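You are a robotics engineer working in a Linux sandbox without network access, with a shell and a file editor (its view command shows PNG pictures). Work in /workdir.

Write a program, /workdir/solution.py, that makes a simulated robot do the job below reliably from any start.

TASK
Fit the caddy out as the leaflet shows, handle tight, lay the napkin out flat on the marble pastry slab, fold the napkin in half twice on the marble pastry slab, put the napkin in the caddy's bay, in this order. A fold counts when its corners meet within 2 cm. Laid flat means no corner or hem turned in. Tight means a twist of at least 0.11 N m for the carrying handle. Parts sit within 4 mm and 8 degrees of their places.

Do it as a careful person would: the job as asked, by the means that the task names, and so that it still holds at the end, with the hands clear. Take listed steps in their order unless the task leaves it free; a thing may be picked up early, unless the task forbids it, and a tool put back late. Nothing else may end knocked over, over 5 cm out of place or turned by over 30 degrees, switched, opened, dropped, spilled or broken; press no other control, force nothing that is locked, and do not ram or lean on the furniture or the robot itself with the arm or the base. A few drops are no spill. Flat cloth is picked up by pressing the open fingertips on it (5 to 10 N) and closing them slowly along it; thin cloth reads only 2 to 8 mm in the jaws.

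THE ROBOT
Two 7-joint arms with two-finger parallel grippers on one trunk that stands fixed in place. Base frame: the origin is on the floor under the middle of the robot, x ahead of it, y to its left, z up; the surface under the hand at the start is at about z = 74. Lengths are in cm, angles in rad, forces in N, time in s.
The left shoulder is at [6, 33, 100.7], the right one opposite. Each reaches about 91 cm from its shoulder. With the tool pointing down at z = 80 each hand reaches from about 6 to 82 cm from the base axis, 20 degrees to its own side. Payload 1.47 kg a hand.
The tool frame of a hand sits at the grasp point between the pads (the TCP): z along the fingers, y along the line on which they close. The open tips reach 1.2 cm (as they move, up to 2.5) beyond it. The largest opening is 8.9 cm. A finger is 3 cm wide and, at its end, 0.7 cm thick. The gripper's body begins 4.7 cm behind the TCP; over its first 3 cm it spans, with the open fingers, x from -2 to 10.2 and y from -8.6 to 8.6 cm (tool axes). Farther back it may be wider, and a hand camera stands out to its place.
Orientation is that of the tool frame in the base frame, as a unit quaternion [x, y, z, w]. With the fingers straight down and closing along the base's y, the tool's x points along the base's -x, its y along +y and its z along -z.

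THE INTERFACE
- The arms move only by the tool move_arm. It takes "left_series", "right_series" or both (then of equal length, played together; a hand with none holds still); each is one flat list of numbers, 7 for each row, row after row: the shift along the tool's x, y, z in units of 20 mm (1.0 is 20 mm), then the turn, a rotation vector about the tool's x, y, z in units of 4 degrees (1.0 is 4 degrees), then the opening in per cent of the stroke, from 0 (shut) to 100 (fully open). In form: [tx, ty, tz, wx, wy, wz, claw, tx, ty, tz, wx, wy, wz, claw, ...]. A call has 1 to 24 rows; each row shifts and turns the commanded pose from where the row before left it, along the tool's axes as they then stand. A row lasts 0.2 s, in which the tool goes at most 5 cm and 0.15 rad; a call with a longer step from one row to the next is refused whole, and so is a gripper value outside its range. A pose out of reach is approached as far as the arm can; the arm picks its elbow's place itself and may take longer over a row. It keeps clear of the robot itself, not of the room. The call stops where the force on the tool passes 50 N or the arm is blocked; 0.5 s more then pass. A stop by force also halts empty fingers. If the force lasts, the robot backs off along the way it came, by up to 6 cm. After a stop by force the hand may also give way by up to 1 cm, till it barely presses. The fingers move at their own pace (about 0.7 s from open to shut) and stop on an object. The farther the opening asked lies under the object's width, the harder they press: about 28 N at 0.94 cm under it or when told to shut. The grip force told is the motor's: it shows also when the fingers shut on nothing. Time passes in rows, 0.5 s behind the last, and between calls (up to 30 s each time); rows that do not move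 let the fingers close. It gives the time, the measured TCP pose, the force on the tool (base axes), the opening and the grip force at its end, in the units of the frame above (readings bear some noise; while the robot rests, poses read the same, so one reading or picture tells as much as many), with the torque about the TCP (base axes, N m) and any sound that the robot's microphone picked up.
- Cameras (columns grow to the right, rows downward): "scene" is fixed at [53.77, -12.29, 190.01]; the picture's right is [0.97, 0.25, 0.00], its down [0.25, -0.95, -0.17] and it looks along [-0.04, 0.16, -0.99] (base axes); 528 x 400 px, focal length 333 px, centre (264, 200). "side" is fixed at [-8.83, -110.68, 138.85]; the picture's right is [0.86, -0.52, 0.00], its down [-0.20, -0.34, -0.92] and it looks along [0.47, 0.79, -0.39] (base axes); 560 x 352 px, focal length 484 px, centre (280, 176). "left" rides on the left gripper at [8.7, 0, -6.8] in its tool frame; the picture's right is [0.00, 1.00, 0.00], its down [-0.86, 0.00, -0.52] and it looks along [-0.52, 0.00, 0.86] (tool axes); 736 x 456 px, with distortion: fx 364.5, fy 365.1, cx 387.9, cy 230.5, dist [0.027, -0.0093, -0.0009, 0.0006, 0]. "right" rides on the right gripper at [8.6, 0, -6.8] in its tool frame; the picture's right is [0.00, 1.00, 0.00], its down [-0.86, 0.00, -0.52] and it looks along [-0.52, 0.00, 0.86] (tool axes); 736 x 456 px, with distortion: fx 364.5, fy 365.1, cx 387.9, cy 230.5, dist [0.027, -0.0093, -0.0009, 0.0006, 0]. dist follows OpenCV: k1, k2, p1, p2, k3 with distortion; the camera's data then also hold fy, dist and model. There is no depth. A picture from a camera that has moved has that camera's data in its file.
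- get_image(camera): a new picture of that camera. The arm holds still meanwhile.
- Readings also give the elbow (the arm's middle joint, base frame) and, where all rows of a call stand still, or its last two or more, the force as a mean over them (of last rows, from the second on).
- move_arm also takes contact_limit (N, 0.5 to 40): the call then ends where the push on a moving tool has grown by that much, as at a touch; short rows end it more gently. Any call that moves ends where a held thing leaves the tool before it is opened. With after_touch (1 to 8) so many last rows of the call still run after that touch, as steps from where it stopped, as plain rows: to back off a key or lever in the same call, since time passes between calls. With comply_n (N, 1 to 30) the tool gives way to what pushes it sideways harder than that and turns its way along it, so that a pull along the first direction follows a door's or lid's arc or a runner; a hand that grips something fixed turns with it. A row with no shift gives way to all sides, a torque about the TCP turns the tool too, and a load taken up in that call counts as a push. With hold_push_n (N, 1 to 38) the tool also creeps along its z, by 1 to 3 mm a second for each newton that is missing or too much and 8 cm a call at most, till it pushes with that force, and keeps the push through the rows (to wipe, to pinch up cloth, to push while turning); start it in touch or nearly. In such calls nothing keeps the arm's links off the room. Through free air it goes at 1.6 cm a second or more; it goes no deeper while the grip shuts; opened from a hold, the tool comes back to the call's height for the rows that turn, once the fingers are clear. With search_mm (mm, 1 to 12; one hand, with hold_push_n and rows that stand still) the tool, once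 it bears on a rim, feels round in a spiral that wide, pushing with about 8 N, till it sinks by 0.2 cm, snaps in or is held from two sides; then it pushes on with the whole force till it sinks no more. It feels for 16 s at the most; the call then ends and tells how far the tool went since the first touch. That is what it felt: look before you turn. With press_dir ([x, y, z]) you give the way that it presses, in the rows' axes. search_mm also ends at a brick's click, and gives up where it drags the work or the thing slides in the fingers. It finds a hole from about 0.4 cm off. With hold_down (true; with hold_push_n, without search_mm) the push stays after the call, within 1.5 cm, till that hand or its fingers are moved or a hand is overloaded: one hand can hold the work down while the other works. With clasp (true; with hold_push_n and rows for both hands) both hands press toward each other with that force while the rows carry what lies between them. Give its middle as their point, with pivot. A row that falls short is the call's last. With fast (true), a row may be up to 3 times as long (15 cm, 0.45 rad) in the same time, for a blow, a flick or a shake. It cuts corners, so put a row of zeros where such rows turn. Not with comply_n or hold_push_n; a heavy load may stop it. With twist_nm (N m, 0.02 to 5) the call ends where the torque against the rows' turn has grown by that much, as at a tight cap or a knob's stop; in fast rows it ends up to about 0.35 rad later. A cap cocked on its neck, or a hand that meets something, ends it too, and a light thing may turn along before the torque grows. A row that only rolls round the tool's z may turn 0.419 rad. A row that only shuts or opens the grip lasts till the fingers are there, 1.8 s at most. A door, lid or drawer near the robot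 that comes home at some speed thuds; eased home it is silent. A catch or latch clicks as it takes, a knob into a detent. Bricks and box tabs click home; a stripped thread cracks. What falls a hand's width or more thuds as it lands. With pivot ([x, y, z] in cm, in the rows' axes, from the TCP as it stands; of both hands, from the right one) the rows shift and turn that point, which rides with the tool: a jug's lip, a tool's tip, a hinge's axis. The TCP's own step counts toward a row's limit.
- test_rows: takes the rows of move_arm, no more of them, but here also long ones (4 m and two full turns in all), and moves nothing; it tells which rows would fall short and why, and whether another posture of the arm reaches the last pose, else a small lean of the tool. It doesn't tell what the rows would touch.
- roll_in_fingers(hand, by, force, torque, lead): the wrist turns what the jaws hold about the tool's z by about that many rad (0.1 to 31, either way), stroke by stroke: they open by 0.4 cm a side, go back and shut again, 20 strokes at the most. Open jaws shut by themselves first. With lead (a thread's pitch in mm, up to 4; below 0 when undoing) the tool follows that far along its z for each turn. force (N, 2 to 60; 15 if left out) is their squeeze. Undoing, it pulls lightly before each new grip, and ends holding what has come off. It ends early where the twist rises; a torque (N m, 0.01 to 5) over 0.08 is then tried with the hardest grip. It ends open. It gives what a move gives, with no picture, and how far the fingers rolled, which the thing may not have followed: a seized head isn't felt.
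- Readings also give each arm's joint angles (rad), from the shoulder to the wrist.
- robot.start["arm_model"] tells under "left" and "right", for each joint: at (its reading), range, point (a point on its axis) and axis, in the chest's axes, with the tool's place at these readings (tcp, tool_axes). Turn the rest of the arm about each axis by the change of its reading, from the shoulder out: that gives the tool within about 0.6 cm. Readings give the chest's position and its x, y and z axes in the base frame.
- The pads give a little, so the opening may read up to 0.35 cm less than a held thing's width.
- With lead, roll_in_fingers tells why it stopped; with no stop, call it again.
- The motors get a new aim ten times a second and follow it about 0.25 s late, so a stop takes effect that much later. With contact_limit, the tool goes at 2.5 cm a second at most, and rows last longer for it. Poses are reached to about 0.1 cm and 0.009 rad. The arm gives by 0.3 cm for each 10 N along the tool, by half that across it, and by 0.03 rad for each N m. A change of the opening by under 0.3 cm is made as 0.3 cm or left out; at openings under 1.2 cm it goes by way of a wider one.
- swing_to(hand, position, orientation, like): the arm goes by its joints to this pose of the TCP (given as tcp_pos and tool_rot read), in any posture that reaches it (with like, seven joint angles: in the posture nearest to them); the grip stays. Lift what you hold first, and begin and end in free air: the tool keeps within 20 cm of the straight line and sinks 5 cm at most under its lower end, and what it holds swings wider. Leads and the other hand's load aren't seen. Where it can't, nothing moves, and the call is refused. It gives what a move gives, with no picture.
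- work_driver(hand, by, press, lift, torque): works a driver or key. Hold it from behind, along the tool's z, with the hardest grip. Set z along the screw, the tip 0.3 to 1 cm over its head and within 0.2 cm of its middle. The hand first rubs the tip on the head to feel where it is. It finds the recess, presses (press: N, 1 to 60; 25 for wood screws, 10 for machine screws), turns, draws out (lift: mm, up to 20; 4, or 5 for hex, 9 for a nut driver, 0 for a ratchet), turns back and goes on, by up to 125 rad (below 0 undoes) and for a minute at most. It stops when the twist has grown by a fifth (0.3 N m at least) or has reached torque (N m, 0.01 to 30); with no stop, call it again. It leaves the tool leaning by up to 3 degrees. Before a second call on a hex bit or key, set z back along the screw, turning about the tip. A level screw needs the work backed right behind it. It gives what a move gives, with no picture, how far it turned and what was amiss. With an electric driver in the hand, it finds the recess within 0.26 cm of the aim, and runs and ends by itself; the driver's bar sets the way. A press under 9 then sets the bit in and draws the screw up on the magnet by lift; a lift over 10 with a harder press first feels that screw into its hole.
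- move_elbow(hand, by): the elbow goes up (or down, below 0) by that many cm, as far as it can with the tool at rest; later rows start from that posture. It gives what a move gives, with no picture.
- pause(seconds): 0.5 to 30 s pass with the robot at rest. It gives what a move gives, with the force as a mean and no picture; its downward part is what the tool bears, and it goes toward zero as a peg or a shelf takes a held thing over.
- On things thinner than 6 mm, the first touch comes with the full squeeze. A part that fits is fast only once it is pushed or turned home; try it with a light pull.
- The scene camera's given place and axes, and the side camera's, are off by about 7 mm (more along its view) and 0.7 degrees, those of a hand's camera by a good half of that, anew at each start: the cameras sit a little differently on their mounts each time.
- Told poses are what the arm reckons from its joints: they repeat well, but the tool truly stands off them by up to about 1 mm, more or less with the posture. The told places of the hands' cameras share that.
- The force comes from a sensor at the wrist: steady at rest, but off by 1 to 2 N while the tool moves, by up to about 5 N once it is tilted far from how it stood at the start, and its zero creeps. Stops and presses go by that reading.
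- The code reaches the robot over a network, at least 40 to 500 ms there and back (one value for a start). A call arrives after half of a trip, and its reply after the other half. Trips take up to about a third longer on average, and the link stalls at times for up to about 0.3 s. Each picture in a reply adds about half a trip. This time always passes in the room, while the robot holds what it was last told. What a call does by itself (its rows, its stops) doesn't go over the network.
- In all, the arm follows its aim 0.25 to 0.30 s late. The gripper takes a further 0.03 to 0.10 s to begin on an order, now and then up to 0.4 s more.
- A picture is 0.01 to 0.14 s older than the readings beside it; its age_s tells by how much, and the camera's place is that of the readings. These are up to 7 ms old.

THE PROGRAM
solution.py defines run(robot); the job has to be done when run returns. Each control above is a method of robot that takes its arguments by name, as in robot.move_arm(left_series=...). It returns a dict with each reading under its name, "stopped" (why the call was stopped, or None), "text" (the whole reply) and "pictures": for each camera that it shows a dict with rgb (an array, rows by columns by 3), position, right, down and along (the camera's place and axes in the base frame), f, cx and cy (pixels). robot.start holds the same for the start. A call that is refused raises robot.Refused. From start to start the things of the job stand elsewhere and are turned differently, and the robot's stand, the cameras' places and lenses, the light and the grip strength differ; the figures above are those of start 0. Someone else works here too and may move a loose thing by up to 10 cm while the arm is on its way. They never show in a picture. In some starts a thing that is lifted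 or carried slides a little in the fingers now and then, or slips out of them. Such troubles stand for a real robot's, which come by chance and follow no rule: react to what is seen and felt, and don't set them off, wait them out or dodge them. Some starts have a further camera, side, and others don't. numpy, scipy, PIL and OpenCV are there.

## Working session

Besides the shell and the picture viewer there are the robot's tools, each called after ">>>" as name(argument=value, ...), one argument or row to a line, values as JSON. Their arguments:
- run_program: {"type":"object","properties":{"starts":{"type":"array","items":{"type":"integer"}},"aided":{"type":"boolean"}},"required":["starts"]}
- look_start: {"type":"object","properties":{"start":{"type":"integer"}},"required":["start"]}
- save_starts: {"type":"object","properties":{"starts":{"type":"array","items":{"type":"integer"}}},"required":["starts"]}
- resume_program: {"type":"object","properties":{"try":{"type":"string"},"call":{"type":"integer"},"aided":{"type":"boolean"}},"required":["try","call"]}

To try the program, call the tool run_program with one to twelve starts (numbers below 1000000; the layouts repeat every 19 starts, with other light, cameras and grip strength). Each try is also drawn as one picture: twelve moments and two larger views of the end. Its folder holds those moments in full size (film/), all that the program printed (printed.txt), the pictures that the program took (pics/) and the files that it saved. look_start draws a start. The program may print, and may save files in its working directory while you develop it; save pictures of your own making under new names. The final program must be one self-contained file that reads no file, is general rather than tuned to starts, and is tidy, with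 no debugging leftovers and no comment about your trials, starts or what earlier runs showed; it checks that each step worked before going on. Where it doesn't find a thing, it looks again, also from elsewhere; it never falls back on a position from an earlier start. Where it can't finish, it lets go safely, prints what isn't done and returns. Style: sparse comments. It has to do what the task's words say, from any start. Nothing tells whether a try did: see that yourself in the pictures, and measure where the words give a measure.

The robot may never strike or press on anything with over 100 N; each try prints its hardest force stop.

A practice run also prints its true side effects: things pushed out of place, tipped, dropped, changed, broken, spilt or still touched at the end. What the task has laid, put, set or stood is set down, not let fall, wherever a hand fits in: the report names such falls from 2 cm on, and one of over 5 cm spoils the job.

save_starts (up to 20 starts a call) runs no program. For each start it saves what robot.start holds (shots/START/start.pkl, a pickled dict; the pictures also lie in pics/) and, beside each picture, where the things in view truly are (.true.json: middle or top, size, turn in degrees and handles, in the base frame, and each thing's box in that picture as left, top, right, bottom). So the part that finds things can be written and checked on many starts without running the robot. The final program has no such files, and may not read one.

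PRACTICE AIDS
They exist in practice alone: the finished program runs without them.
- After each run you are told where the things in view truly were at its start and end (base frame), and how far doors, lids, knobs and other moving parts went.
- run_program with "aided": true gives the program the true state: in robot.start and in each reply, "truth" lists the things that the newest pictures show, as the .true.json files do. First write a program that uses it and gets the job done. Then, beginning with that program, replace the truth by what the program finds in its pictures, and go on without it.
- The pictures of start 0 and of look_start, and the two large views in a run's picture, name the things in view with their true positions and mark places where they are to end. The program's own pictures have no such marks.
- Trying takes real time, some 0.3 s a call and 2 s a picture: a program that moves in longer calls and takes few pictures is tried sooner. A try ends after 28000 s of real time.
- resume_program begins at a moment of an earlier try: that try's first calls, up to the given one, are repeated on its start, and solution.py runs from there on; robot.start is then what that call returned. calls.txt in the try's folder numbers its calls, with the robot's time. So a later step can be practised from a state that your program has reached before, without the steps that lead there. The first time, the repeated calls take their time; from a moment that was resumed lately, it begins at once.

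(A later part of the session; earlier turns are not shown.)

```bash
cd /workdir; sed -n 268,436p src/cloth_do.py
```

```text
            if spin < 1.9 and room > 0:
                hanging = Rect(goal.world((hold.depth + 3.5, 0)), angle)
                yield (math.sqrt(min(room, 4)) - 0.2 * spin - 0.08 * abs(place[0] - 47) + 0.05 * place[1],
                       self.hung_up(hold, hanging, length + 2) + self.along(goal, points))

    def arc(self, hold, edge, short):
        """The path that carries the held edge over and lays it on the given one."""
        shift = edge.ends.mean(0) + (hold.depth + short) * edge.inward - hold.frame.centre
        path, spin = [], wrap(bearing(edge.inward) - hold.frame.angle)
        for t in np.arange(1, 13) / 12:
            height = (14.5 - 0.7 * hold.depth) * (0.7 * (1 - abs(2 * t - 1)) + 0.3 * abs(math.sin(np.pi * t)) ** 0.7)
            height = height if t <= 0.5 else (1.8 if hold.by_faces else 2.5) + 0.82 * height
            path.append((Rect(hold.frame.centre + t * shift, hold.frame.angle + t * spin), self.rig.table + height, 4 * t))
        return [(0, path)]

    def into_bay(self, hold):
        """Paths that let the hanging packet trail over the caddy's side wall and down into the bay."""
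        source, floor = self.floor(hold.frame.centre), self.floor(self.bay.centre)
        lift = [(Rect(hold.frame.world((-back, 0)), hold.frame.angle), source + height, key)
                for back, height, key in ((2, 7, 1), (7, 13, 1.4), (11, 16, 1.7))]
        for bearing_, cruise in itertools.product(self.bay.angle + np.array([0, np.pi]), (23, 33)):
            way, angle = ray(bearing_), bearing_ + np.pi * (hold.sense < 0)
            start, spin = lift[-1][0].centre, wrap(angle - hold.frame.angle)
            end = self.bay.centre - 16 * way
            flight = [(Rect(start + t * (end - start), hold.frame.angle + t * spin), self.rig.table + cruise, 2 + t)
                      for t in np.linspace(0, 1, 9)]
            lowest = np.array([at(frame.world([(0, -8), (0, 0), (0, 8)]), z - 16) for frame, z, _ in flight])
            descent = [(Rect(self.bay.centre + (ahead + 1.6 - hold.depth) * way, angle), floor + height, key) for ahead, height, key in
                       ((-16, 17, 4), (-13, 15.2, 4.3), (-8, 13.5, 4.6), (-3, 11.3, 5), (2, 7.6, 5.5), (6.5, 2.5, 6))]
            if self.room.distance(lowest).min() > 2.0:
                yield -0.1 * (cruise - 23) - 0.3 * abs(spin), lift + flight + descent

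    def route(self, hold, hands, path, least):
        """The room left on a path, and the hands' poses along it from the pinch on."""
        path = [(hold.frame, self.floor(hold.frame.centre), 0)] + path
        postures = []
        for frame, z, key in [point for point in path if abs(point[2] - round(point[2])) < 1e-6][::-1]:
            postures.insert(0, self.posture(hold, hands, frame, z, round(key)))
            if postures[0][0] <= least:
                return least, None
        stations, score = [{} for _ in path], min(posture[0] for posture in postures)
        for hand in hands:
            swings = np.array([split(posture[1][hand])[0] for posture in postures])
            for station, (frame, z, key) in zip(stations, path):
                tips, heading, _ = self.grips(hold, hands, frame, z)[hand]
                axes = turn([np.interp(key, range(len(swings)), column) for column in swings.T]) @ tool(heading)
                station[hand] = tips - TIP * axes[:, 2], axes
            positions, axes = (np.array(column) for column in zip(*[station[hand] for station in stations]))
            score = min(score, self.room.margins(hand, positions, axes, finger_shape(0)).min() + 0.5)
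        return score, stations

    def leaving(self, station, way, ahead, up, grip):
        return {hand: (*self.rig.in_reach(hand, position + at(ahead * way, up), axes), grip)
                for hand, (position, axes, *_) in station.items()}

    def doable(self, stations, way):
        rig = self.rig
        order = sorted(HANDS[::-1], key=lambda hand: hand in stations[0])
        before = [{hand: rig.in_reach(hand, stations[0][hand][0] + 9 * UP, stations[0][hand][1])
                   if hand in stations[0] else rig.parked(hand)} for hand in order]
        after = [self.leaving(stations[-1], way, 3, 4, None), {"left": rig.parked("left")}]
        return rig.possible(before + stations + after)

    def choose(self, options, paths, test=True):
        """The best of the (worth, hold) options that can be done, as (merit, hold, path, stations)."""
        best = (-np.inf,)
        for worth, hold in sorted(options, key=lambda option: -option[0]):
            if worth + 3 * AMPLE + 2 < best[0] or any(hold.like(other) for other in self.barred):
                continue
            shares = self.shares(hold)
            for merit, path in sorted(paths(hold) if shares[0][0] > 0 else [], key=lambda option: -option[0]):
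                for bound, hands in shares:
                    least = max((best[0] + 0.1 - worth - merit) / 2, 0)
                    score, stations = self.route(hold, hands, path, least) if bound > least else (least, None)
                    if score > least and (not test or self.doable(stations, hold.sense * ray(path[-1][0].angle))):
                        best = worth + merit + 2 * score, hold, path, stations
        return best

    # -------- moving

    def opened(self, hold, station, width):
        """The poses and grips that set the fingertips on the surface, `width` apart."""
        poses = {}
        for hand, (position, axes) in station.items():
            tips = position + TIP * axes[:, 2] + at(hold.pinned * width / 2 * ray(hold.frame.angle), FINGER * abs(axes[2, 0]))
            poses[hand] = tips - tip_length(width) * axes[:, 2], axes, percent(width)
        return poses

    def approach(self, goals):
        """Takes two hands that are nearly there together, else one after the other."""
        rig = self.rig
        if len(goals) == 2 and all(norm(rig.pose(hand)[0] - position) < 15 and norm(rig.pose(hand)[1] - axes) < 0.8
                                   for hand, (position, axes, _) in goals.items()):
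            return rig.move([goals])
        for hand in HANDS:
            if hand not in goals or hand == "left" and len(goals) == 2:
                self.room.park(hand)
        for hand in sorted(goals, reverse=True):
            self.room.reach(hand, goals[hand][:2], goals[hand][2])

    def press(self, stations, force):
        """Sets the fingertips down at the first station, and takes them through the others while they press."""
        rig, first = self.rig, stations[0]
        with suppress(Slipped):
            rig.move([{hand: (position + 0.3 * UP, axes) for hand, (position, axes, _) in first.items()}], 1.0, contact_limit=4)
        for part in ([first] * 5, stations + stations[-1:] * 2):
            with suppress(Slipped):
                rig.play({hand: rig.rows([station[hand] for station in part]) for hand in first}, hold_push_n=force)

    def rub(self, stations, force):
        self.approach({hand: (position + 3 * UP, axes, grip) for hand, (position, axes, grip) in stations[0].items()})
        self.press(stations, force)

    def grasp(self, hold, station):
        """Feels for the table's side with the lower finger, and shuts the fingers on the cloth's faces."""
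        rig, (hand,), out = self.rig, station, at(ray(hold.frame.angle), 0)
        position, axes, grip = self.opened(hold, station, hold.width)[hand]
        self.approach({hand: (position + 6 * out, axes, grip)})
        rig.go(hand, (position + 0.5 * out,), step=1.5)
        touched = rig.go(hand, (position - (GAP + 0.8) * out,), step=0.2, contact_limit=3)
        side = (rig.pose(hand)[0] - position) @ out + GAP
        log(rig, 'side', touched, side, rig.force(hand))
        self.room.brink = Rect(self.room.brink.world((side, 0)), self.room.brink.angle)
        if abs(side) > 0.6:
            rig.go(hand, (position + 6 * out,), step=1.5)
            raise Halted("the table's side is elsewhere")
        poses = [self.opened(hold, station, width)[hand] for width in np.linspace(hold.width, 0, 8)]
        self.glide([{hand: (position + (side - 0.25 * ramp(i, 7, 2)) * out, axes, grip)}
                    for i, (position, axes, grip) in enumerate(poses[:1] + poses + poses[-1:] * 2)], 2)

    def lift_off(self, hands):
        self.glide([{hand: (self.rig.pose(hand)[0] + 4 * UP,) for hand in hands}], 2)

    def stroke(self, hold, path, stations):
        """Pins the cloth with one finger while the other sweeps outward over it."""
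        self.rub([self.opened(hold, stations[0], width) for width in np.linspace(0, hold.width, int(hold.width / 0.5))], 5)
        self.lift_off(stations[0])

    def slide(self, hold, path, stations):
        self.rub([self.opened(hold, station, hold.width) for station in stations], 4)
        self.lift_off(stations[0])
        self.centre = path[-1][0].centre
        self.barred.clear()

    def holding(self, hold, hands):
        log(self.rig, 'widths', [self.rig.width(h) for h in hands])
        return all(self.rig.width(hand) > 0.06 for hand in hands)

    def glide(self, stations, step):
        """Moves on through the stations, also after a slip."""
        try:
            self.rig.move(stations, step)
        except Slipped:
            gaps = [sum(norm(pose[0] - self.rig.pose(hand)[0]) for hand, pose in station.items()) for station in stations]
            self.glide(stations[int(np.argmin(gaps)):], step)

    def let_go(self, way):
        """Opens the fingers a little above the surface and draws them off, so that the edge falls flat."""
        rig = self.rig
        station = {hand: rig.pose(hand) for hand in HANDS if rig.grip[hand] < 5}
        station = {hand: (at(position, max(position[2], self.floor(position) - TIP * axes[2, 2] + 1.6 * (rig.width(hand) > 0.06))), axes)
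                   for hand, (position, axes) in station.items()}
        if station:
            self.glide([station], 2)
            with suppress(Slipped):
                rig.move([{hand: (None, None, LOOSE) for hand in station} | {"rows": 3}])
            self.glide([self.leaving(station, way, 3, 4, LOOSE)], 2)

    def put_down(self):
```

```bash
cd /workdir; cat src/core.py
```

```text
"""Fits out the table caddy, then lays out, folds and stows the napkin."""
import copy
import itertools
import math
from contextlib import suppress
from functools import cached_property

import cv2
import numpy as np
from scipy import ndimage
from scipy.optimize import least_squares
from scipy.spatial.transform import Rotation

HANDS = ("left", "right")
OTHER = {"left": "right", "right": "left"}
UP = np.array([0.0, 0.0, 1.0])
STROKE = 8.9
TIP, FINGER = 2.45, 1.5
CAMERA = np.array([8.7, 0, -6.8])


class Failed(Exception):
    """A step that cannot be done."""


class Halted(Exception):
    """A move that ended before its goal."""


class Slipped(Halted):
    """A move that ended because a held thing left the fingers."""


# ---------------------------------------------------------------- geometry

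def unit(v):
    v = np.asarray(v, float)
    return v / (np.linalg.norm(v, axis=-1, keepdims=True) + 1e-12)


def norm(v):
    return float(np.linalg.norm(v))


def wrap(angle):
    return (angle + np.pi) % (2 * np.pi) - np.pi


def ray(angle):
    return np.array([math.cos(angle), math.sin(angle)])


def bearing(v):
    return math.atan2(v[1], v[0])


def across(v):
    return np.array([-v[1], v[0]])


def at(xy, z):
    xy = np.asarray(xy, float)[..., :2]
    return np.concatenate([xy, np.broadcast_to(z, xy.shape[:-1])[..., None]], -1)


def ramp(value, zero, one):
    return np.clip((value - zero) / (one - zero), 0, 1)


def turn(rotvec):
    return Rotation.from_rotvec(rotvec).as_matrix()


def rotvec(matrix):
    return Rotation.from_matrix(matrix).as_rotvec()


def swing(start, end):
    """The rotation vector of the shortest turn from one direction to another."""
    normal = np.cross(start, end)
    return unit(normal) * math.atan2(norm(normal), np.dot(start, end))


def tool(heading, lean=0.0, toward=None):
    """Tool axes with the camera's side at `heading` and the fingers leaning toward `toward`."""
    c, s = ray(heading)
    toward = heading if toward is None else toward
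    tilt = np.stack([lean * np.sin(toward), -lean * np.cos(toward), 0 * lean], -1)
    return turn(tilt) @ np.array([[c, s, 0], [s, -c, 0], [0, 0, -1.0]])


def split(axes):
    """Tool axes as (swing away from straight down, heading)."""
    tilt = swing(-UP, axes[:, 2])
    return tilt, bearing(turn(-tilt) @ axes[:, 0])


def aimed(eye, target, heading):
    """The pose at which the hand's camera stands at `eye` and has `target` in the clear part of its picture."""
    axes = tool(heading)
    axes = turn(swing(axes @ (-0.36, 0, 0.93), target - eye)) @ axes
    return eye - axes @ CAMERA, axes


def tip_length(width):
    return float(np.interp(width, [0, 1.7, 3.5, 5.3, 7.1, 8.9], [2.45, 2.52, 2.44, 2.25, 1.83, 1.22]))


def lattice(*axes):
    return np.stack(np.meshgrid(*axes, indexing="ij"), -1).reshape(-1, len(axes)).astype(float)


class Rect:
    def __init__(self, centre, angle, size=(0, 0)):
        self.centre, self.angle, self.size = np.asarray(centre, float)[:2], angle, np.asarray(size, float)
        self.axes = np.array([ray(angle), across(ray(angle))])

    def local(self, xy):
        return (np.asarray(xy, float)[..., :2] - self.centre) @ self.axes.T

    def world(self, local):
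        return self.centre + np.asarray(local, float)[..., :2] @ self.axes

    def margin(self, xy):
        """How far inside the rectangle; below zero outside."""
        return (self.size / 2 - abs(self.local(xy))).min(-1)

    def corners(self):
        return self.world(np.array([(-1, -1), (1, -1), (1, 1), (-1, 1)]) * self.size / 2)


# ---------------------------------------------------------------- pictures

def pixel_values(image, pixels):
    flat = pixels.astype(np.float32).reshape(-1, 2)
    values = cv2.remap(image, np.resize(flat, (len(flat) // 512 + 1, 512, 2)), None, cv2.INTER_LINEAR)
    return values.reshape((-1,) + image.shape[2:])[:len(flat)].reshape(pixels.shape[:-1] + image.shape[2:])


class View:
    """A picture with the place of its camera."""

    def __init__(self, picture, hand=None, pose=None, width=None, mount=None, white=None):
        self.rgb = np.asarray(picture["rgb"])
        self.hand, self.pose, self.width, self.white = hand, pose, width, white
        axes = np.array([picture["right"], picture["down"], picture["along"]], float).T
        self.told = (np.array(picture["position"], float), Rotation.from_matrix(axes).as_matrix())
        self.focal = np.array([picture["f"], picture.get("fy", picture["f"])], float)
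        self.centre = np.array([picture["cx"], picture["cy"]], float) - 0.5
        self.dist = np.array(picture.get("dist", np.zeros(5)), float)
        self.correct(np.zeros(6) if mount is None else mount)
        self.clear = np.ones(self.rgb.shape[:2], np.float32)
        if pose is not None:
            half, tip = width / 2, tip_length(width) + 0.3
            for side in (-1, 1):
                corners = [(x, side * y, z) for x in (-1.8, 1.8)
                           for y, z in ((half - 0.2, tip), (half + 1.2, tip), (half - 0.2, -4.7),
                                        (half + 2.4, tip - 4.2), (half + 4.4, -4.7))]
                self.hide(pose[0] + np.array(corners) @ pose[1].T)

    def correct(self, mount):
        origin, axes = self.told
        self.origin, self.axes = origin + axes @ mount[:3], axes @ turn(mount[3:])
        return self

    def hide(self, points):
        cv2.fillConvexPoly(self.clear, cv2.convexHull(self.project(points).round().astype(np.int32)), 0)

    def without(self, hulls):
        """The same picture with these bodies masked."""
        view = copy.copy(self)
        view.clear = self.clear.copy()
        for points in hulls:
            if ((points - self.origin) @ self.axes[:, 2]).min() > 1:
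                view.hide(points)
        return view

    def _distort(self, x, y):
        k1, k2, p1, p2, k3 = self.dist
        x, y = np.clip(x, -9, 9), np.clip(y, -9, 9)
        r2 = np.minimum(x * x + y * y, 2.5)
        gain = 1 + r2 * (k1 + r2 * (k2 + r2 * k3))
        return (x * gain + 2 * p1 * x * y + p2 * (r2 + 2 * x * x),
                y * gain + p1 * (r2 + 2 * y * y) + 2 * p2 * x * y)

    def project(self, points):
        local = (np.asarray(points, float) - self.origin) @ self.axes
        depth = np.maximum(local[..., 2], 1e-3)
        x, y = self._distort(local[..., 0] / depth, local[..., 1] / depth)
        return np.stack([x, y], -1) * self.focal + self.centre

    def sample(self, image, points):
        return pixel_values(image, self.project(points))

    def sees(self, points):
        return self.sample(self.clear, points) > 0.99

    @cached_property
    def soft(self):
        return cv2.GaussianBlur(self.rgb.astype(np.float32), (0, 0), 0.8) + 4

    @cached_property
    def paints(self):
        """How much each pixel looks like each of the things' surfaces, from 0 to 1."""
        red, light, blue = np.moveaxis(np.log(self.soft / np.float32(self.white)), -1, 0)
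        red, blue = red - light, blue - light
        walnut = ramp(red + 0.6 * blue, 0.09, 0.16) * ramp(light, -0.45, -0.7)
        return {"silver": ramp(blue, -0.2, -0.08) * ramp(red, 0.14, 0.07) * ramp(light, -1.3, -0.9),
                "cream": ramp(light, -0.95, -0.65) * ramp(blue, -0.48, -0.33),
                "black": ramp(light, -0.85, -1.25) * (1 - walnut * ramp(blue, -0.35, -0.25)),
                "green": ramp(red + 0.38 * blue, -0.04, -0.12) * ramp(red, 0.17, 0.1),
                "yellow": ramp(blue, -0.42, -0.62) * ramp(red, 0.07, 0.13) * ramp(red + 0.4 * blue, 0.05, 0.0),
                "walnut": walnut, "dark": ramp(light, -0.6, -1.0)}


class Grid:
    """A level map: rows run along x, columns along y."""

    def __init__(self, centre, half, step, z):
        self.step, self.z = step, z
        self.corner = np.asarray(centre[:2], float) - half
        self.shape = tuple(int(round(n)) + 1 for n in 2 * np.broadcast_to(half, 2) / step)
        self.xy = self.place(np.moveaxis(np.indices(self.shape), 0, -1))
        self.points = at(self.xy, z)

    def place(self, cells):
        return self.corner + np.asarray(cells, float) * self.step

    def cell(self, xy):
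        return (np.asarray(xy, float)[..., :2] - self.corner) / self.step

    def read(self, image, xy):
        return pixel_values(image.astype(np.float32), self.cell(xy)[..., ::-1])


def fit_edges(views, curves, spread, reaches=(6, 3.5, 2.5)):
    """Shifts a model onto the edges in the pictures; gives the shift and the share of edges found in place.

    curves(view, shift) gives the edge points in sight as a function of the shift, and their directions.
    Each picture may also be off by about a pixel as a whole.
    """
    count, spread = len(spread), np.array(spread, float)
    x = np.zeros(count + 2 * len(views))
    for reach in reaches:
        steps, slopes, gaps, weights, total = np.arange(-reach, reach + 0.1, 0.5), [], [], [], 0
        for index, view in enumerate(views):
            points, ways = curves(view, x[:count] * spread)
            pixels = view.project(points(x[:count] * spread))
            normals = unit(view.project(points(x[:count] * spread) + 0.01 * ways) - pixels)[:, ::-1] * (-1, 1)
            slope, own = np.zeros((len(pixels), len(x))), slice(count + 2 * index, count + 2 * index + 2)
            for i, nudge in enumerate(0.01 * np.eye(count)):
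                slope[:, i] = 100 * ((view.project(points((x[:count] + nudge) * spread)) - pixels) * normals).sum(1)
            slope[:, own] = 0.6 * normals
            probes = (pixels + 0.6 * x[own])[:, None] + steps[:, None] * normals[:, None]
            ahead, behind = (pixel_values(view.soft, probes + side * normals[:, None]) for side in (1, -1))
            change = (ahead - behind) / (ahead + behind + 1).mean(1, keepdims=True)
            change = 2 * np.linalg.norm(2 * change - change[..., 1:2] * (1.6, 1.3, 1.6), axis=-1)
            peak = np.argmax(change * np.exp(-0.7 * (steps / reach) ** 2), 1)
            strength = change[np.arange(len(peak)), peak]
            near = np.maximum(change - 0.7 * strength[:, None], 0) * (abs(steps - steps[peak, None]) < 2.1) + 1e-9
            seen = pixel_values(view.clear, probes).min(1) > 0.99
            slopes.append(slope)
            gaps.append(near @ steps / near.sum(1) + slope @ x)
            weights.append(seen * ramp(strength, 0.05, 0.14))
            total += seen.sum()
        slopes, gaps, weights = map(np.concatenate, (slopes, gaps, weights))
        for _ in range(8):
            misfit = slopes @ x - gaps
            trust = 0.5 * weights / (1 + (misfit / (0.25 * reach)) ** 2)
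            x = np.linalg.solve(slopes.T * trust @ slopes + np.eye(len(x)), slopes.T * trust @ gaps)
    return x[:count] * spread, float(weights @ ramp(abs(misfit), 1.6, 0.8) / max(total, 20))


# ---------------------------------------------------------------- robot

class Rig:
    """The two arms and their cameras, addressed by poses in the base frame."""

    def __init__(self, robot):
        self.robot, self.state = robot, robot.start
        self.grip = dict.fromkeys(HANDS, 100.0)
        self.mount, self.white = {}, {}
        chest = np.array(robot.start["chest position"], float)
        model = robot.start["arm_model"]
        self.shoulder = {hand: chest + model[hand]["point"][0] for hand in HANDS}
        self.sense = {hand: -np.sign(np.dot(model[hand]["axis"][6], model[hand]["tool_axes"][2]))
                      for hand in HANDS}
        self.home = {hand: [*model[hand]["at"][:6], 0.0] for hand in HANDS}
        self.table = 74.0

    def pose(self, hand):
        return (np.array(self.state[hand + "_tcp_pos"], float),
                Rotation.from_quat(self.state[hand + "_tool_rot"]).as_matrix())

    def width(self, hand):
        return float(self.state[hand + "_gripper_width"])

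    def force(self, hand):
        return np.array(self.state.get(hand + "_mean force", self.state[hand + "_ft_force"]), float)

    def outward(self, hand, point):
        return bearing(np.asarray(point)[:2] - self.shoulder[hand][:2])

    def wrist(self, hand):
        """How far the camera's side is turned from pointing away from the shoulder."""
        position, axes = self.pose(hand)
        joint = self.sense[hand] * self.state[hand + "_joint angles"][6]
        return joint + wrap(split(axes)[1] - self.outward(hand, position) - joint)

    def slack(self, hand, position, axes):
        """How much farther the arm could stretch, or fold, at this pose."""
        arm = position - 24.7 * axes[..., 2] - self.shoulder[hand]
        along = (arm * axes[..., 2]).sum(-1)
        stretch = np.hypot(along, np.sqrt((arm * arm).sum(-1) - along ** 2) - 7.6)
        return np.min([64.4 - stretch, np.linalg.norm(arm[..., :2], axis=-1) - 20.0, position[..., 0] - 21.0], axis=0)

    def in_reach(self, hand, position, axes):
        """The nearest pose toward or away from the shoulder that the arm reaches."""
        shifts = np.arange(-40, 40, 0.5)
        positions = position + np.outer(shifts, at(ray(self.outward(hand, position)), 0))
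        return positions[np.argmax(np.minimum(self.slack(hand, positions, axes), 0.6) - 0.01 * abs(shifts))], axes

    def call(self, name, **arguments):
        try:
            self.state = getattr(self.robot, name)(**arguments)
        except self.robot.Refused as refusal:
            raise Halted(str(refusal)) from refusal
        return self.state["stopped"]

    def look(self, camera):
        hand = ()
        if camera in HANDS:
            self.call("pause", seconds=0.5)
            hand = camera, self.pose(camera), self.width(camera), self.mount.get(camera)
        return View(self.picture(camera), *hand, white=self.white.get(camera))

    def picture(self, camera):
        return self.robot.get_image(camera=camera)["pictures"][camera]

    def leg(self, hand, start, end, wrist, step):
        """The poses between two poses, turning the way that the wrist can."""
        (p0, r0), (p1, r1) = start, end
        (swing0, heading0), (swing1, heading1) = split(r0), split(r1)
        spin = wrap(heading1 - heading0)
        after = wrist + spin - wrap(self.outward(hand, p1) - self.outward(hand, p0))
        if abs(after) > max(np.pi, abs(wrist)) and abs(spin) > 0.15:
            spin, after = spin - math.copysign(2 * np.pi, after), after - math.copysign(2 * np.pi, after)
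        tilt = norm(swing1 - swing0)
        turning = math.hypot(spin, tilt) + 0.3 * min(abs(spin), tilt)
        count = max(norm(p1 - p0) / step, turning / 0.145, 1)

        def pose_at(t):
            return p0 + t * (p1 - p0), turn(swing0 + t * (swing1 - swing0)) @ tool(heading0 + t * spin)

        return math.ceil(count - 1e-6), pose_at, after

    def trace(self, stations, step=4.5):
        """Each hand's (position, axes, grip) row by row, through stations that give hands such a triple.

        None keeps a value; a station may also give its own "step" and a least number of "rows".
        """
        hands = [hand for hand in HANDS if any(hand in station for station in stations)]
        trace = {hand: [(*self.pose(hand), self.grip[hand])] for hand in hands}
        wrist = {hand: self.wrist(hand) for hand in hands}
        for station in stations:
            legs = {}
            for hand in hands:
                given = tuple(station.get(hand, ())) + (None,) * 3
                position, axes, grip = (old if new is None else new for old, new in zip(trace[hand][-1], given))
                rows, pose_at, wrist[hand] = self.leg(hand, trace[hand][-1][:2], (position, axes), wrist[hand],
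                                                      station.get("step", step))
                legs[hand] = rows, pose_at, float(np.clip(grip, 0, 100))
            count = max(max(rows for rows, _, _ in legs.values()), station.get("rows", 1))
            for hand, (_, pose_at, grip) in legs.items():
                trace[hand] += [(*pose_at((i + 1) / count), grip) for i in range(count)]
        return trace

    def play(self, rows, **options):
        """Runs rows for one hand or both; tells whether they ended at a touch that was asked for."""
        total = len(next(iter(rows.values())))
        size = math.ceil(total / math.ceil(total / 24))
        for first in range(0, total, size):
            parts = {hand: part[first:first + size] for hand, part in rows.items()}
            self.grip.update({hand: part[-1][6] for hand, part in parts.items()})
            stopped = self.call("move_arm", **options, **{hand + "_series": [float(v) for row in part for v in row]
                                                          for hand, part in parts.items()})
            if stopped and "left the tool" in stopped:
                raise Slipped(stopped)
            if stopped and ("passed its limit" in stopped or "blocked" in stopped):
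                raise Halted(stopped)
            if stopped:
                return True
        return False

    @staticmethod
    def rows(trace):
        return [[*(r0.T @ (p1 - p0) / 2), *(np.degrees(rotvec(r0.T @ r1)) / 4), grip]
                for (p0, r0, _), (p1, r1, grip) in zip(trace, trace[1:])]

    def possible(self, stations):
        """Asks the robot whether its arms could follow the stations."""
        series = {}
        for hand, trace in self.trace(stations).items():
            picks = np.unique(np.linspace(0, len(trace) - 1, 25).round().astype(int))
            series[hand + "_series"] = np.ravel(self.rows([trace[i] for i in picks])).tolist()
        try:
            return "fall short" not in self.robot.test_rows(**series)["text"]
        except self.robot.Refused:
            return True

    def move(self, stations, step=4.5, **options):
        traces = self.trace(stations, step)
        touched = self.play({hand: self.rows(trace) for hand, trace in traces.items()}, **options)
        if not options and any(norm(self.pose(hand)[0] - trace[-1][0]) > 1.5 for hand, trace in traces.items()):
            raise Halted("a pose is out of reach")
        return touched

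    def go(self, hand, *stops, step=4.5, **options):
        return self.move([{hand: stop} for stop in stops], step, **options)

    def above(self, hand, height, grip=None):
        """The hand's pose, raised if it is lower than this over the table."""
        position, axes = self.pose(hand)
        return *self.in_reach(hand, at(position, max(position[2], self.table + height)), axes), grip

    def over(self, hand, spot, height, offset=(0, 0)):
        """The pose for a picture of a spot on the table."""
        eye = at(np.add(spot[:2], offset), self.table + height)
        return self.in_reach(hand, *aimed(eye, at(spot, self.table), self.outward(hand, spot)))

    def parked(self, hand):
        side = np.sign(self.shoulder[hand][1])
        return at(self.shoulder[hand][:2] + [34, 10 * side], self.table + 34), tool(0.3 * side, 0.25)
```

```bash
cd /workdir; cat src/cloth_see.py src/room.py
```

```text
# ---------------------------------------------------------------- seeing the napkin

SIDE = 33.0
PITCH = SIDE / 8
STRIPE = 0.75
CHECK = PITCH - STRIPE


def disc(radius):
    size = 2 * int(round(radius)) + 1
    return cv2.getStructuringElement(cv2.MORPH_ELLIPSE, (size, size))


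def largest(mask):
    labels, _ = ndimage.label(mask)
    return ndimage.binary_fill_holes(labels == 1 + np.argmax(np.bincount(labels.ravel())[1:]))


class Hem:
    """A straight stretch of the napkin's own edge, with the cloth on its left."""

    def __init__(self, start, end):
        self.ends, self.length, self.way = np.array([start, end]), norm(end - start), unit(end - start)
        self.inward = across(self.way)
        self.checks, self.corner = [], [0.0, 0.0]


def edges_of(shape):
    corners = shape.corners()
    return [Hem(start, end) for start, end in zip(corners, np.roll(corners, -1, 0))]


class Cloth:
    """The napkin as pictures from above show it: outline, whole checks and hems."""

    def __init__(self, views, centre, z, slab):
        self.grid = grid = Grid(centre, 42, 0.125, z)
        self.rgb, self.seen = np.zeros(grid.shape + (3,), np.uint8), np.zeros(grid.shape, bool)
        for view in views:
            seen = view.sees(grid.points)
            self.rgb[seen], self.seen = view.sample(view.rgb, grid.points)[seen], self.seen | seen
        self.tone = greenness(self.rgb)
        sure = self.seen & (self.tone > 0.25)
        if sure.sum() * grid.step ** 2 < 30:
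            raise Failed("the napkin is not in view")
        green = (self.seen & (self.tone > 0.33 * np.median(self.tone[sure]))).astype(np.uint8)
        green = cv2.morphologyEx(green, cv2.MORPH_OPEN, disc(1))
        self.mask = self._with_border(largest(cv2.morphologyEx(green, cv2.MORPH_CLOSE, disc(1.1 / grid.step))), slab)
        self.green = (green > 0) & self.mask
        self.area = self.mask.sum() * grid.step ** 2
        self.centre = grid.xy[self.mask].mean(0)
        self.cut = grid.xy[ndimage.binary_dilation(self.mask, iterations=8) & ~self.seen]
        contour = max(cv2.findContours(self.mask.astype(np.uint8), cv2.RETR_EXTERNAL,
                                       cv2.CHAIN_APPROX_NONE)[0], key=len)
        self.outline = grid.place(contour[:, 0, ::-1])
        if cv2.contourArea(self.outline.astype(np.float32), oriented=True) < 0:
            self.outline = self.outline[::-1]
        self.checks = self._whole_checks()
        self.hems = self._hems()

    def _with_border(self, mask, slab):
        """Adds the pale stripes along the edge, which are yellower than the marble beside them."""
        logs = np.log(cv2.GaussianBlur(self.rgb.astype(np.float32), (0, 0), 1.0) + 4)
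        tint, away = logs[..., 1] - logs[..., 2], ndimage.distance_transform_edt(~mask) * self.grid.step
        marble = self.seen & (slab.margin(self.grid.xy) > 0.5)
        ring = (marble & (away > 1.3) & (away < 3)).astype(np.float32)
        beside = cv2.GaussianBlur(tint * ring, (0, 0), 12) / (cv2.GaussianBlur(ring, (0, 0), 12) + 1e-6)
        pale = marble & (away < 1.1) & (tint > beside + 0.065)
        return largest(mask | cv2.morphologyEx((mask | pale).astype(np.uint8), cv2.MORPH_OPEN, disc(2)))

    @cached_property
    def shape(self):
        """The rectangle that fits the outline best."""
        centre, size, angle = cv2.minAreaRect(self.outline.astype(np.float32))
        rect = Rect(centre, math.radians(angle), size)
        for _ in range(3):
            local = rect.local(self.outline)
            axis = np.argmin(rect.size / 2 - abs(local), 1)
            sides = [local[(axis == i) & (sign * local[:, i] > 0)] for i in (0, 1) for sign in (-1, 1)]
            if min(map(len, sides)) < 10:
                break
            spread = np.concatenate([(side - side.mean(0)) @ (1, 1j) * (1j if i < 2 else 1) for i, side in enumerate(sides)])
            low, high = np.reshape([np.median(side[:, i // 2]) for i, side in enumerate(sides)], (2, 2)).T
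            rect = Rect(rect.world((low + high) / 2), rect.angle + np.angle((spread ** 2).sum()) / 2, high - low)
        return rect

    @cached_property
    def corners(self):
        """Where the straight lines along the outline's four sides cross."""
        lines = []
        for edge in edges_of(self.shape):
            along, inward = ((self.outline - edge.ends.mean(0)) @ way for way in (edge.way, edge.inward))
            weight, line = 1.0 * ((abs(along) < edge.length / 2 - 1.5) & (inward < 4)), np.zeros(2)
            for _ in range(8 * (weight.sum() > 10)):
                line = np.polyfit(along, inward, 1, w=weight / np.hypot(1, (inward - np.polyval(line, along)) / 0.25))
            normal = edge.inward - line[0] * edge.way
            lines.append((*normal, normal @ edge.ends.mean(0) + line[1]))
        lines = np.array(lines)
        return np.array([np.linalg.lstsq(pair[:, :2], pair[:, 2], rcond=None)[0] for pair in np.stack([np.roll(lines, 1, 0), lines], 1)])

    @cached_property
    def edges(self):
        return [Hem(start, end) for start, end in zip(self.corners, np.roll(self.corners, -1, 0))]

    @cached_property
    def dents(self):
        """Where the outline falls short of a whole napkin's, as (depth, place on the outline, way out)."""
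        dents = []
        for index, edge in enumerate(self.edges):
            before, after = self.edges[index - 1], self.edges[index - 3]
            out = -unit(edge.inward + before.inward)
            near = self.outline[np.argmin(np.linalg.norm(self.outline - edge.ends[0], axis=1))]
            gap = norm(near - edge.ends[0])
            dents.append((gap, near, out if gap < 1.5 else unit(out + unit(edge.ends[0] - near))))
            along, inward = ((self.outline - edge.ends[0]) @ way for way in (edge.way, edge.inward))
            for share in (0.27, 0.73):
                notch = inward * ((inward < 8) & (abs(along - share * edge.length) < 0.23 * edge.length)
                                  & (np.minimum(along, edge.length - along) > 2 + 1.5 * inward))
                short = SIDE - before.length - share * (after.length - before.length)
                place = self.outline[np.argmax(notch)] if notch.max() > short else edge.ends[0] + share * edge.length * edge.way
                dents.append((max(notch.max(), short), place, -edge.inward))
        return dents

    def covers(self, xy):
        return self.grid.read(self.mask, xy) > 0.5

    def _whole_checks(self):
        checks = []
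        labels, _ = ndimage.label(self.green)
        for index, box in enumerate(ndimage.find_objects(labels), 1):
            xy = self.grid.xy[box][labels[box] == index]
            area = len(xy) * self.grid.step ** 2
            if not 0.72 * CHECK ** 2 < area < 1.3 * CHECK ** 2:
                continue
            centre = xy.mean(0)
            angle = (np.angle(np.sum(((xy - centre) @ [1, 1j]) ** 4)) + np.pi) / 4
            local = (xy - centre) @ np.array([ray(angle), across(ray(angle))]).T
            sides = np.ptp(local, axis=0)
            if area > 0.86 * sides.prod() and np.all(abs(sides - CHECK) < 0.65):
                checks.append((centre, angle))
        return checks

    def _hems(self):
        hems = []
        probe = np.array([(out, side) for out in (1.5, 2.2, 2.9) for side in (-1.1, 0, 1.1)])
        for (centre, angle), quarter in itertools.product(self.checks, range(4)):
            out = ray(angle + quarter * np.pi / 2)
            edge = centre + out * CHECK / 2
            beyond = edge + probe @ np.array([out, across(out)])
            if self.covers(beyond).any() or self.grid.read(self.seen, beyond).min() < 0.5:
                continue
            found = Hem(*self._follow(self.outline[np.argmin(np.linalg.norm(self.outline - edge, axis=1))], across(out)))
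            if abs(found.way @ out) > 0.13 or not -0.5 < (edge - found.ends[0]) @ found.inward < STRIPE + 0.5:
                continue
            for hem in hems:
                if np.linalg.norm(hem.ends - found.ends, axis=1).max() < 2.5:
                    break
            else:
                hems.append(hem := found)
            hem.checks.append(centre)
        for hem, other, end in itertools.product(hems, hems, (0, 1)):
            if abs(other.way @ hem.way) < 0.25 and norm(other.ends[1 - end] - hem.ends[end]) < 2.6:
                reach = (other.ends[0] - hem.ends[0]) @ other.inward / (hem.way @ other.inward)
                gap = np.linalg.norm(self.outline - hem.ends[0] - reach * hem.way, axis=1).min()
                hem.corner[end] = 1.0 if gap < 0.55 else 0.5
        return [hem for hem in hems if len(hem.checks) > 1 or any(hem.corner)]

    def tips(self):
        """Jutting points of the outline as (likeness to a true corner, place, way out), best first."""
        steps = np.linalg.norm(np.diff(self.outline, axis=0, append=self.outline[:1]), axis=1)
        run = np.cumsum(steps) - steps

        def outline_at(offset):
            return np.stack([np.interp(run + offset, run, xy, period=steps.sum()) for xy in self.outline.T], -1)

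        arms = [(outline_at(5.0 * side) - outline_at(0.5 * side)) @ [1, 1j] for side in (-1, 1)]
        bend = np.angle(-arms[1] / arms[0])
        slope = np.gradient(cv2.GaussianBlur(self.tone, (0, 0), 1.0))
        slope = (slope[0] + 1j * slope[1]) * ndimage.binary_erosion(self.mask, iterations=6)
        weave = slope ** 4 / (abs(slope) ** 2 + 1e-9)
        tips = []
        for i in np.flatnonzero((bend > 0.6) & (bend == ndimage.maximum_filter1d(bend, 41, mode="wrap"))):
            out = np.angle(-sum(arm[i] / abs(arm[i]) for arm in arms))
            near = np.linalg.norm(self.grid.xy - self.outline[i], axis=-1) < 8.0
            grain = weave[near].sum() / (abs(weave[near]).sum() + 1e-9)
            square = np.mean([np.real(grain * np.conj(arm[i] / abs(arm[i])) ** 4) for arm in arms])
            tips.append((square - 0.6 * abs(bend[i] - np.pi / 2), self.outline[i], ray(out)))
        return sorted(tips, key=lambda tip: -tip[0])

    def _follow(self, point, way):
        """The ends of the straight run of the outline through a point."""
        count = len(self.outline)
        middle = int(np.argmin(np.linalg.norm(self.outline - point, axis=1)))
        ring = np.roll(self.outline, count // 2 - middle, axis=0)
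        for tolerance in (0.7, 0.9, 1.0):
            off = np.flatnonzero(abs((ring - point) @ across(way)) > tolerance)
            first = off[off < count // 2].max(initial=-1) + 1
            run = ring[first:off[off > count // 2].min(initial=count)]
            along = (run - point) @ way
            core = run[(along > along.min() + 0.8) & (along < along.max() - 0.8)]
            if len(core) > 20:
                point, fitted = core.mean(0), np.linalg.svd(core - core.mean(0), full_matrices=False)[2][0]
                way = fitted * np.sign(fitted @ way)
        along, off = (run - point) @ way, (run - point) @ across(way)
        ends = []
        for limit, sign in ((along.min(), 1), (along.max(), -1)):
            near = abs(along - limit - 2.0 * sign) < 1.0
            ends.append(point + limit * way + (np.median(off[near]) if near.any() else 0) * across(way))
        return ends
# ---------------------------------------------------------------- room for the hands

# The hand behind its fingers as spheres (x, y, z, radius) in the tool's axes.
BODY = np.array([(0, 0, -6.7, 2.0), (0, 3.3, -6.7, 2.0), (0, -3.3, -6.7, 2.0), (0, 6.5, -6.8, 2.2),
                 (0, -6.5, -6.8, 2.2), (4.2, 0, -7.0, 2.3), (8.0, 1.6, -7.1, 2.5), (8.0, -1.6, -7.1, 2.5),
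                 (6, 0, -12, 3.0), (0, 0, -12, 4.4), (0, 0, -18, 5.2), (0, 0, -25, 5.5)])
FOREARM, UPPER_ARM, LINKS = 35.1, 29.8, np.linspace(0, 1, 5)
ARM_RADII = np.concatenate([BODY[:, 3], np.full(len(LINKS), 6.0)])
WRIST_RANGE = 2.85
AMPLE = 3.0


def finger_shape(width):
    y, tip = width / 2, tip_length(width)
    one = np.array([(x, y + 0.38, tip - 0.4, 0.42) for x in (-1.1, 0, 1.1)]
                   + [(x, y + 0.6, tip - 1.7, 0.62) for x in (-0.9, 0.9)]
                   + [(x, y + 1.1, tip - 3.4, 1.1) for x in (-0.5, 0.5)] + [(0, y + 2.0, -3.4, 1.9)])
    return np.concatenate([one, one * (1, -1, 1, 1)])


SOLID_HAND = np.concatenate([finger_shape(width) for width in (STROKE, 6, 3, 0)])


class Room:
    """Boxes with rounded sides that the hands keep clear of, and ways between them."""

    def __init__(self, rig):
        self.rig, self.boxes = rig, {}
        self.brink = Rect((0, -999), -np.pi / 2)

    def add(self, name, rect, top, radius=0.0):
        self.boxes[name] = rect, top, radius

    def distance(self, points, skip=()):
        nearest = np.full(points.shape[:-1], 99.0)
        for name, (rect, top, radius) in self.boxes.items():
            if name not in skip:
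                beside = np.linalg.norm(np.maximum(abs(rect.local(points)) - rect.size / 2, 0), axis=-1)
                nearest = np.minimum(nearest, np.hypot(np.maximum(beside - radius, 0), np.maximum(points[..., 2] - top, 0)))
        return nearest

    def arm(self, hand, positions, axes):
        body = positions[:, None] + BODY[:, :3] @ axes.transpose(0, 2, 1)
        back = self.rig.shoulder[hand] - body[:, -1]
        wrist = body[:, -1] + 7.6 * unit(back - axes[..., 2] * (back * axes[..., 2]).sum(1, keepdims=True))
        span = np.linalg.norm(self.rig.shoulder[hand] - wrist, axis=1, keepdims=True)
        way, along = (self.rig.shoulder[hand] - wrist) / span, (span ** 2 + FOREARM ** 2 - UPPER_ARM ** 2) / (2 * span)
        forearm = along * way + np.sqrt(np.maximum(FOREARM ** 2 - along ** 2, 0)) * unit(UP - way * way[:, 2:])
        return np.concatenate([body, wrist[:, None] + LINKS[:, None] * forearm[:, None]], 1)

    def margins(self, hand, positions, axes, front, skip=(), floor=None):
        """The least room left in each pose by the arm and by the spheres at its front."""
        arm, ahead = self.arm(hand, positions, axes), positions[:, None] + front[:, :3] @ axes.transpose(0, 2, 1)
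        beside, above = self.brink.local(arm)[..., 0], arm[..., 2] - max(self.rig.table, floor or 0)
        room = [4 * self.rig.slack(hand, positions, axes),
                (self.distance(np.concatenate([arm, ahead], 1), skip) - np.append(ARM_RADII, front[:, 3])).min(1),
                (np.hypot(np.maximum(beside, 0), np.maximum(above, 0)) - ARM_RADII).min(1)]
        if floor:
            room.append((ahead[..., 2] - front[:, 3]).min(1) - floor + 0.4)
        return np.min(room, axis=0)

    def travel(self, hand, goal, front, floor, skip=(), grip=None, wanted=2.0):
        """Takes a hand to a pose by the lowest way that leaves the wanted room."""
        rig = self.rig
        start, ways = rig.pose(hand), []
        other = self.arm(OTHER[hand], *(part[None] for part in rig.pose(OTHER[hand])))[0]
        lowest = min((p + front[:, :3] @ axes.T)[:, 2].min() - p[2] for p, axes in (start, goal)) - front[:, 3].min()
        pose_at = rig.leg(hand, start, goal, rig.wrist(hand), 1)[1]
        aside = at(across(unit((goal[0] - start[0])[:2])), 0)
        options = lattice((0, 1.5, 3, 5, 8, 12, 17, 26), (0, -6, 6, -12, 12), (0.5, 1, 0))
        for lift, detour, turned in sorted(options, key=lambda option: abs(option) @ (1, 0.15, 0)):
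            first, last = (rig.in_reach(hand, at(p, max(p[2], floor + 0.7 - lowest + lift)), axes) for p, axes in (start, goal))
            middle = rig.in_reach(hand, (first[0] + last[0]) / 2 + detour * aside, pose_at(turned)[1])
            way = [first, (*middle, grip), last, goal]
            trace = rig.trace([{hand: stop} for stop in way], 1.5)[hand]
            positions, axes = (np.array(column) for column in list(zip(*trace))[:2])
            level = np.linalg.norm(positions[:, None, :2] - [start[0][:2], goal[0][:2]], axis=-1).min(1) > 1.0
            level |= np.array([min(norm(r - start[1]), norm(r - goal[1])) > 0.2 for r in axes])
            apart = np.linalg.norm(self.arm(hand, positions, axes)[:, :, None] - other, axis=-1) - ARM_RADII[:, None] - ARM_RADII
            margin = np.minimum(self.margins(hand, positions, axes, front, skip), apart.min((1, 2)))[level].min(initial=AMPLE)
            ways.append((margin - 0.002 * len(ways), way))
            if margin > wanted:
                break
        rig.go(hand, *max(ways, key=lambda way: way[0])[1])

    def reach(self, hand, goal, grip=None):
        self.travel(hand, goal, SOLID_HAND, self.rig.table + 9, grip=grip)

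    def park(self, hand):
        """Takes a hand out of the way, after the other one if that blocks it."""
        rig, other = self.rig, OTHER[hand]
        if norm(rig.pose(hand)[0] - rig.parked(hand)[0]) < 1:
            return
        for mover in (hand, other, hand):
            with suppress(Halted):
                self.reach(mover, rig.parked(mover), 100)
                if mover == hand:
                    return
        self.unwind(hand)

    def unwind(self, hand):
        """Parks a hand by the arm's joints, in the posture that the arm began with."""
        rig, (position, axes) = self.rig, self.rig.parked(hand)
        with suppress(Halted):
            rig.go(hand, rig.above(hand, 34))
        rig.call("swing_to", hand=hand, position=position.tolist(), like=rig.home[hand],
                 orientation=Rotation.from_matrix(axes).as_quat().tolist())

    def view(self, hand, spot, height, offset):
        try:
            self.reach(hand, self.rig.over(hand, spot, height, offset), 100)
        except Halted:
            self.park(hand)
            self.reach(hand, self.rig.over(hand, spot, height, offset), 100)
        return self.rig.look(hand)

    def postures(self, grips, leans, front, stiffness):
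        """For hands given as (fingertips, heading, wrist) the best of their (lean, toward): score and axes."""
        options = []
        for hand, (tips, heading, wrist) in grips.items():
            choices = np.array(leans(hand, tips, heading))
            axes = tool(heading, choices[:, 0], choices[:, 1])
            positions = tips - TIP * axes[..., 2]
            margin = np.minimum(self.margins(hand, positions, axes, front), min(AMPLE, 10 * (WRIST_RANGE - abs(wrist))))
            options.append((margin, choices[:, 0] ** 2 - choices[:, 0].min() ** 2, axes, self.arm(hand, positions, axes)))
        score, cost = options[0][:2]
        if len(options) == 2:
            (margin0, cost0, _, arm0), (margin1, cost1, _, arm1) = options
            apart = np.linalg.norm(arm0[:, None, :, None] - arm1[None, :, None], axis=-1)
            apart = (apart - ARM_RADII[:, None] - ARM_RADII).min((2, 3))
            score, cost = np.minimum(np.minimum.outer(margin0, margin1), apart - 1.0), np.add.outer(cost0, cost1)
        score = np.minimum(score, score / (1 + stiffness * cost))
        best = np.unravel_index(np.argmax(score - 2 * cost), score.shape)
        return float(score[best]), {hand: option[2][i] for hand, option, i in zip(grips, options, best)}


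def calibrate(rig, hand, spot):
    """Finds how a camera sits on its mount, with bare marble behind the fingers."""
    for heading in rig.outward(hand, spot) + np.array([0.0, 0.5]):
        views = []
        for height in (21, 14):
            position = at(spot + 0.25 * height * ray(heading), rig.table + height)
            rig.go(hand, (*rig.in_reach(hand, position, tool(heading, 0.4)), 100))
            views.append(rig.look(hand))
        rig.mount[hand] = fit_mount(views)
        if rig.mount[hand] is not None:
            return


def survey(rig, room):
    """Finds the slab, the leaflet and the table's height, and calibrates the cameras on the way."""
    for shift in ((0, 0), (10, 0), (0, 12), (0, -12)):
        spots = {hand: rig.shoulder[hand][:2] * (1, 0.75) + (43, 0) + shift for hand in HANDS}
        rig.move([{hand: rig.above(hand, 34, 100) for hand in HANDS},
                  {hand: rig.over(hand, spots[hand], 52, (-10, 0)) for hand in HANDS}])
        views = [rig.look(camera) for camera in ("left", "right", "scene")]
        slab, bare = find_slab(views, rig.table)
        if slab:
            break
    else:
        raise Failed("the marble slab was not found")
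    rig.move([{hand: rig.over(hand, spots[hand] * (1, 0.6) + (27, 10), 44, (-36, spots[hand][1] / 2)) for hand in HANDS}])
    views += [rig.look(hand) for hand in HANDS]
    rig.move([{hand: rig.parked(hand) for hand in HANDS}])
    for hand in HANDS:
        calibrate(rig, hand, bare)
        if hand == "right":
            rig.go(hand, (at(bare, rig.table + 5), tool(rig.outward(hand, bare))))
            if rig.go(hand, (at(bare, rig.table - 1), None), step=0.4, contact_limit=2):
                rig.call("pause", seconds=0.5)
                rig.table = rig.pose(hand)[0][2] - tip_length(rig.width(hand)) + 0.03 * rig.force(hand)[2]
        rig.go(hand, rig.above(hand, 16), rig.parked(hand))
    for view in views:
        view.correct(np.zeros(6) if rig.mount.get(view.hand) is None else rig.mount[view.hand])
    slab = refine_slab([view for view in views if view.hand], slab, rig.table)
    for view in views:
        white = marble_white(view, slab, rig.table)
        view.white = rig.white.setdefault(view.hand or "scene", np.array([215.0, 205, 190]) if white is None else white)
    room.brink = Rect(slab.world((0, -SLAB[1] / 2 - RIM)), slab.angle - np.pi / 2)
    leaflet = find_leaflet(views, slab, rig.table)
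    log(rig, 'survey', slab.centre, slab.angle, rig.table, 'leaf', leaflet and (leaflet.centre, np.degrees(leaflet.angle)), find_leaflet.info, rig.mount, rig.white)
    if leaflet is None:
        raise Failed("the leaflet was not found")
    for level in range(1, 5):
        room.add(f"leaflet {level}", Rect(leaflet.centre, leaflet.angle, (LEAFLET[0] * (1.25 - level / 4), LEAFLET[1])),
                 rig.table + LEAFLET_HEIGHT * level / 4, 0.3)
    return slab, views
```

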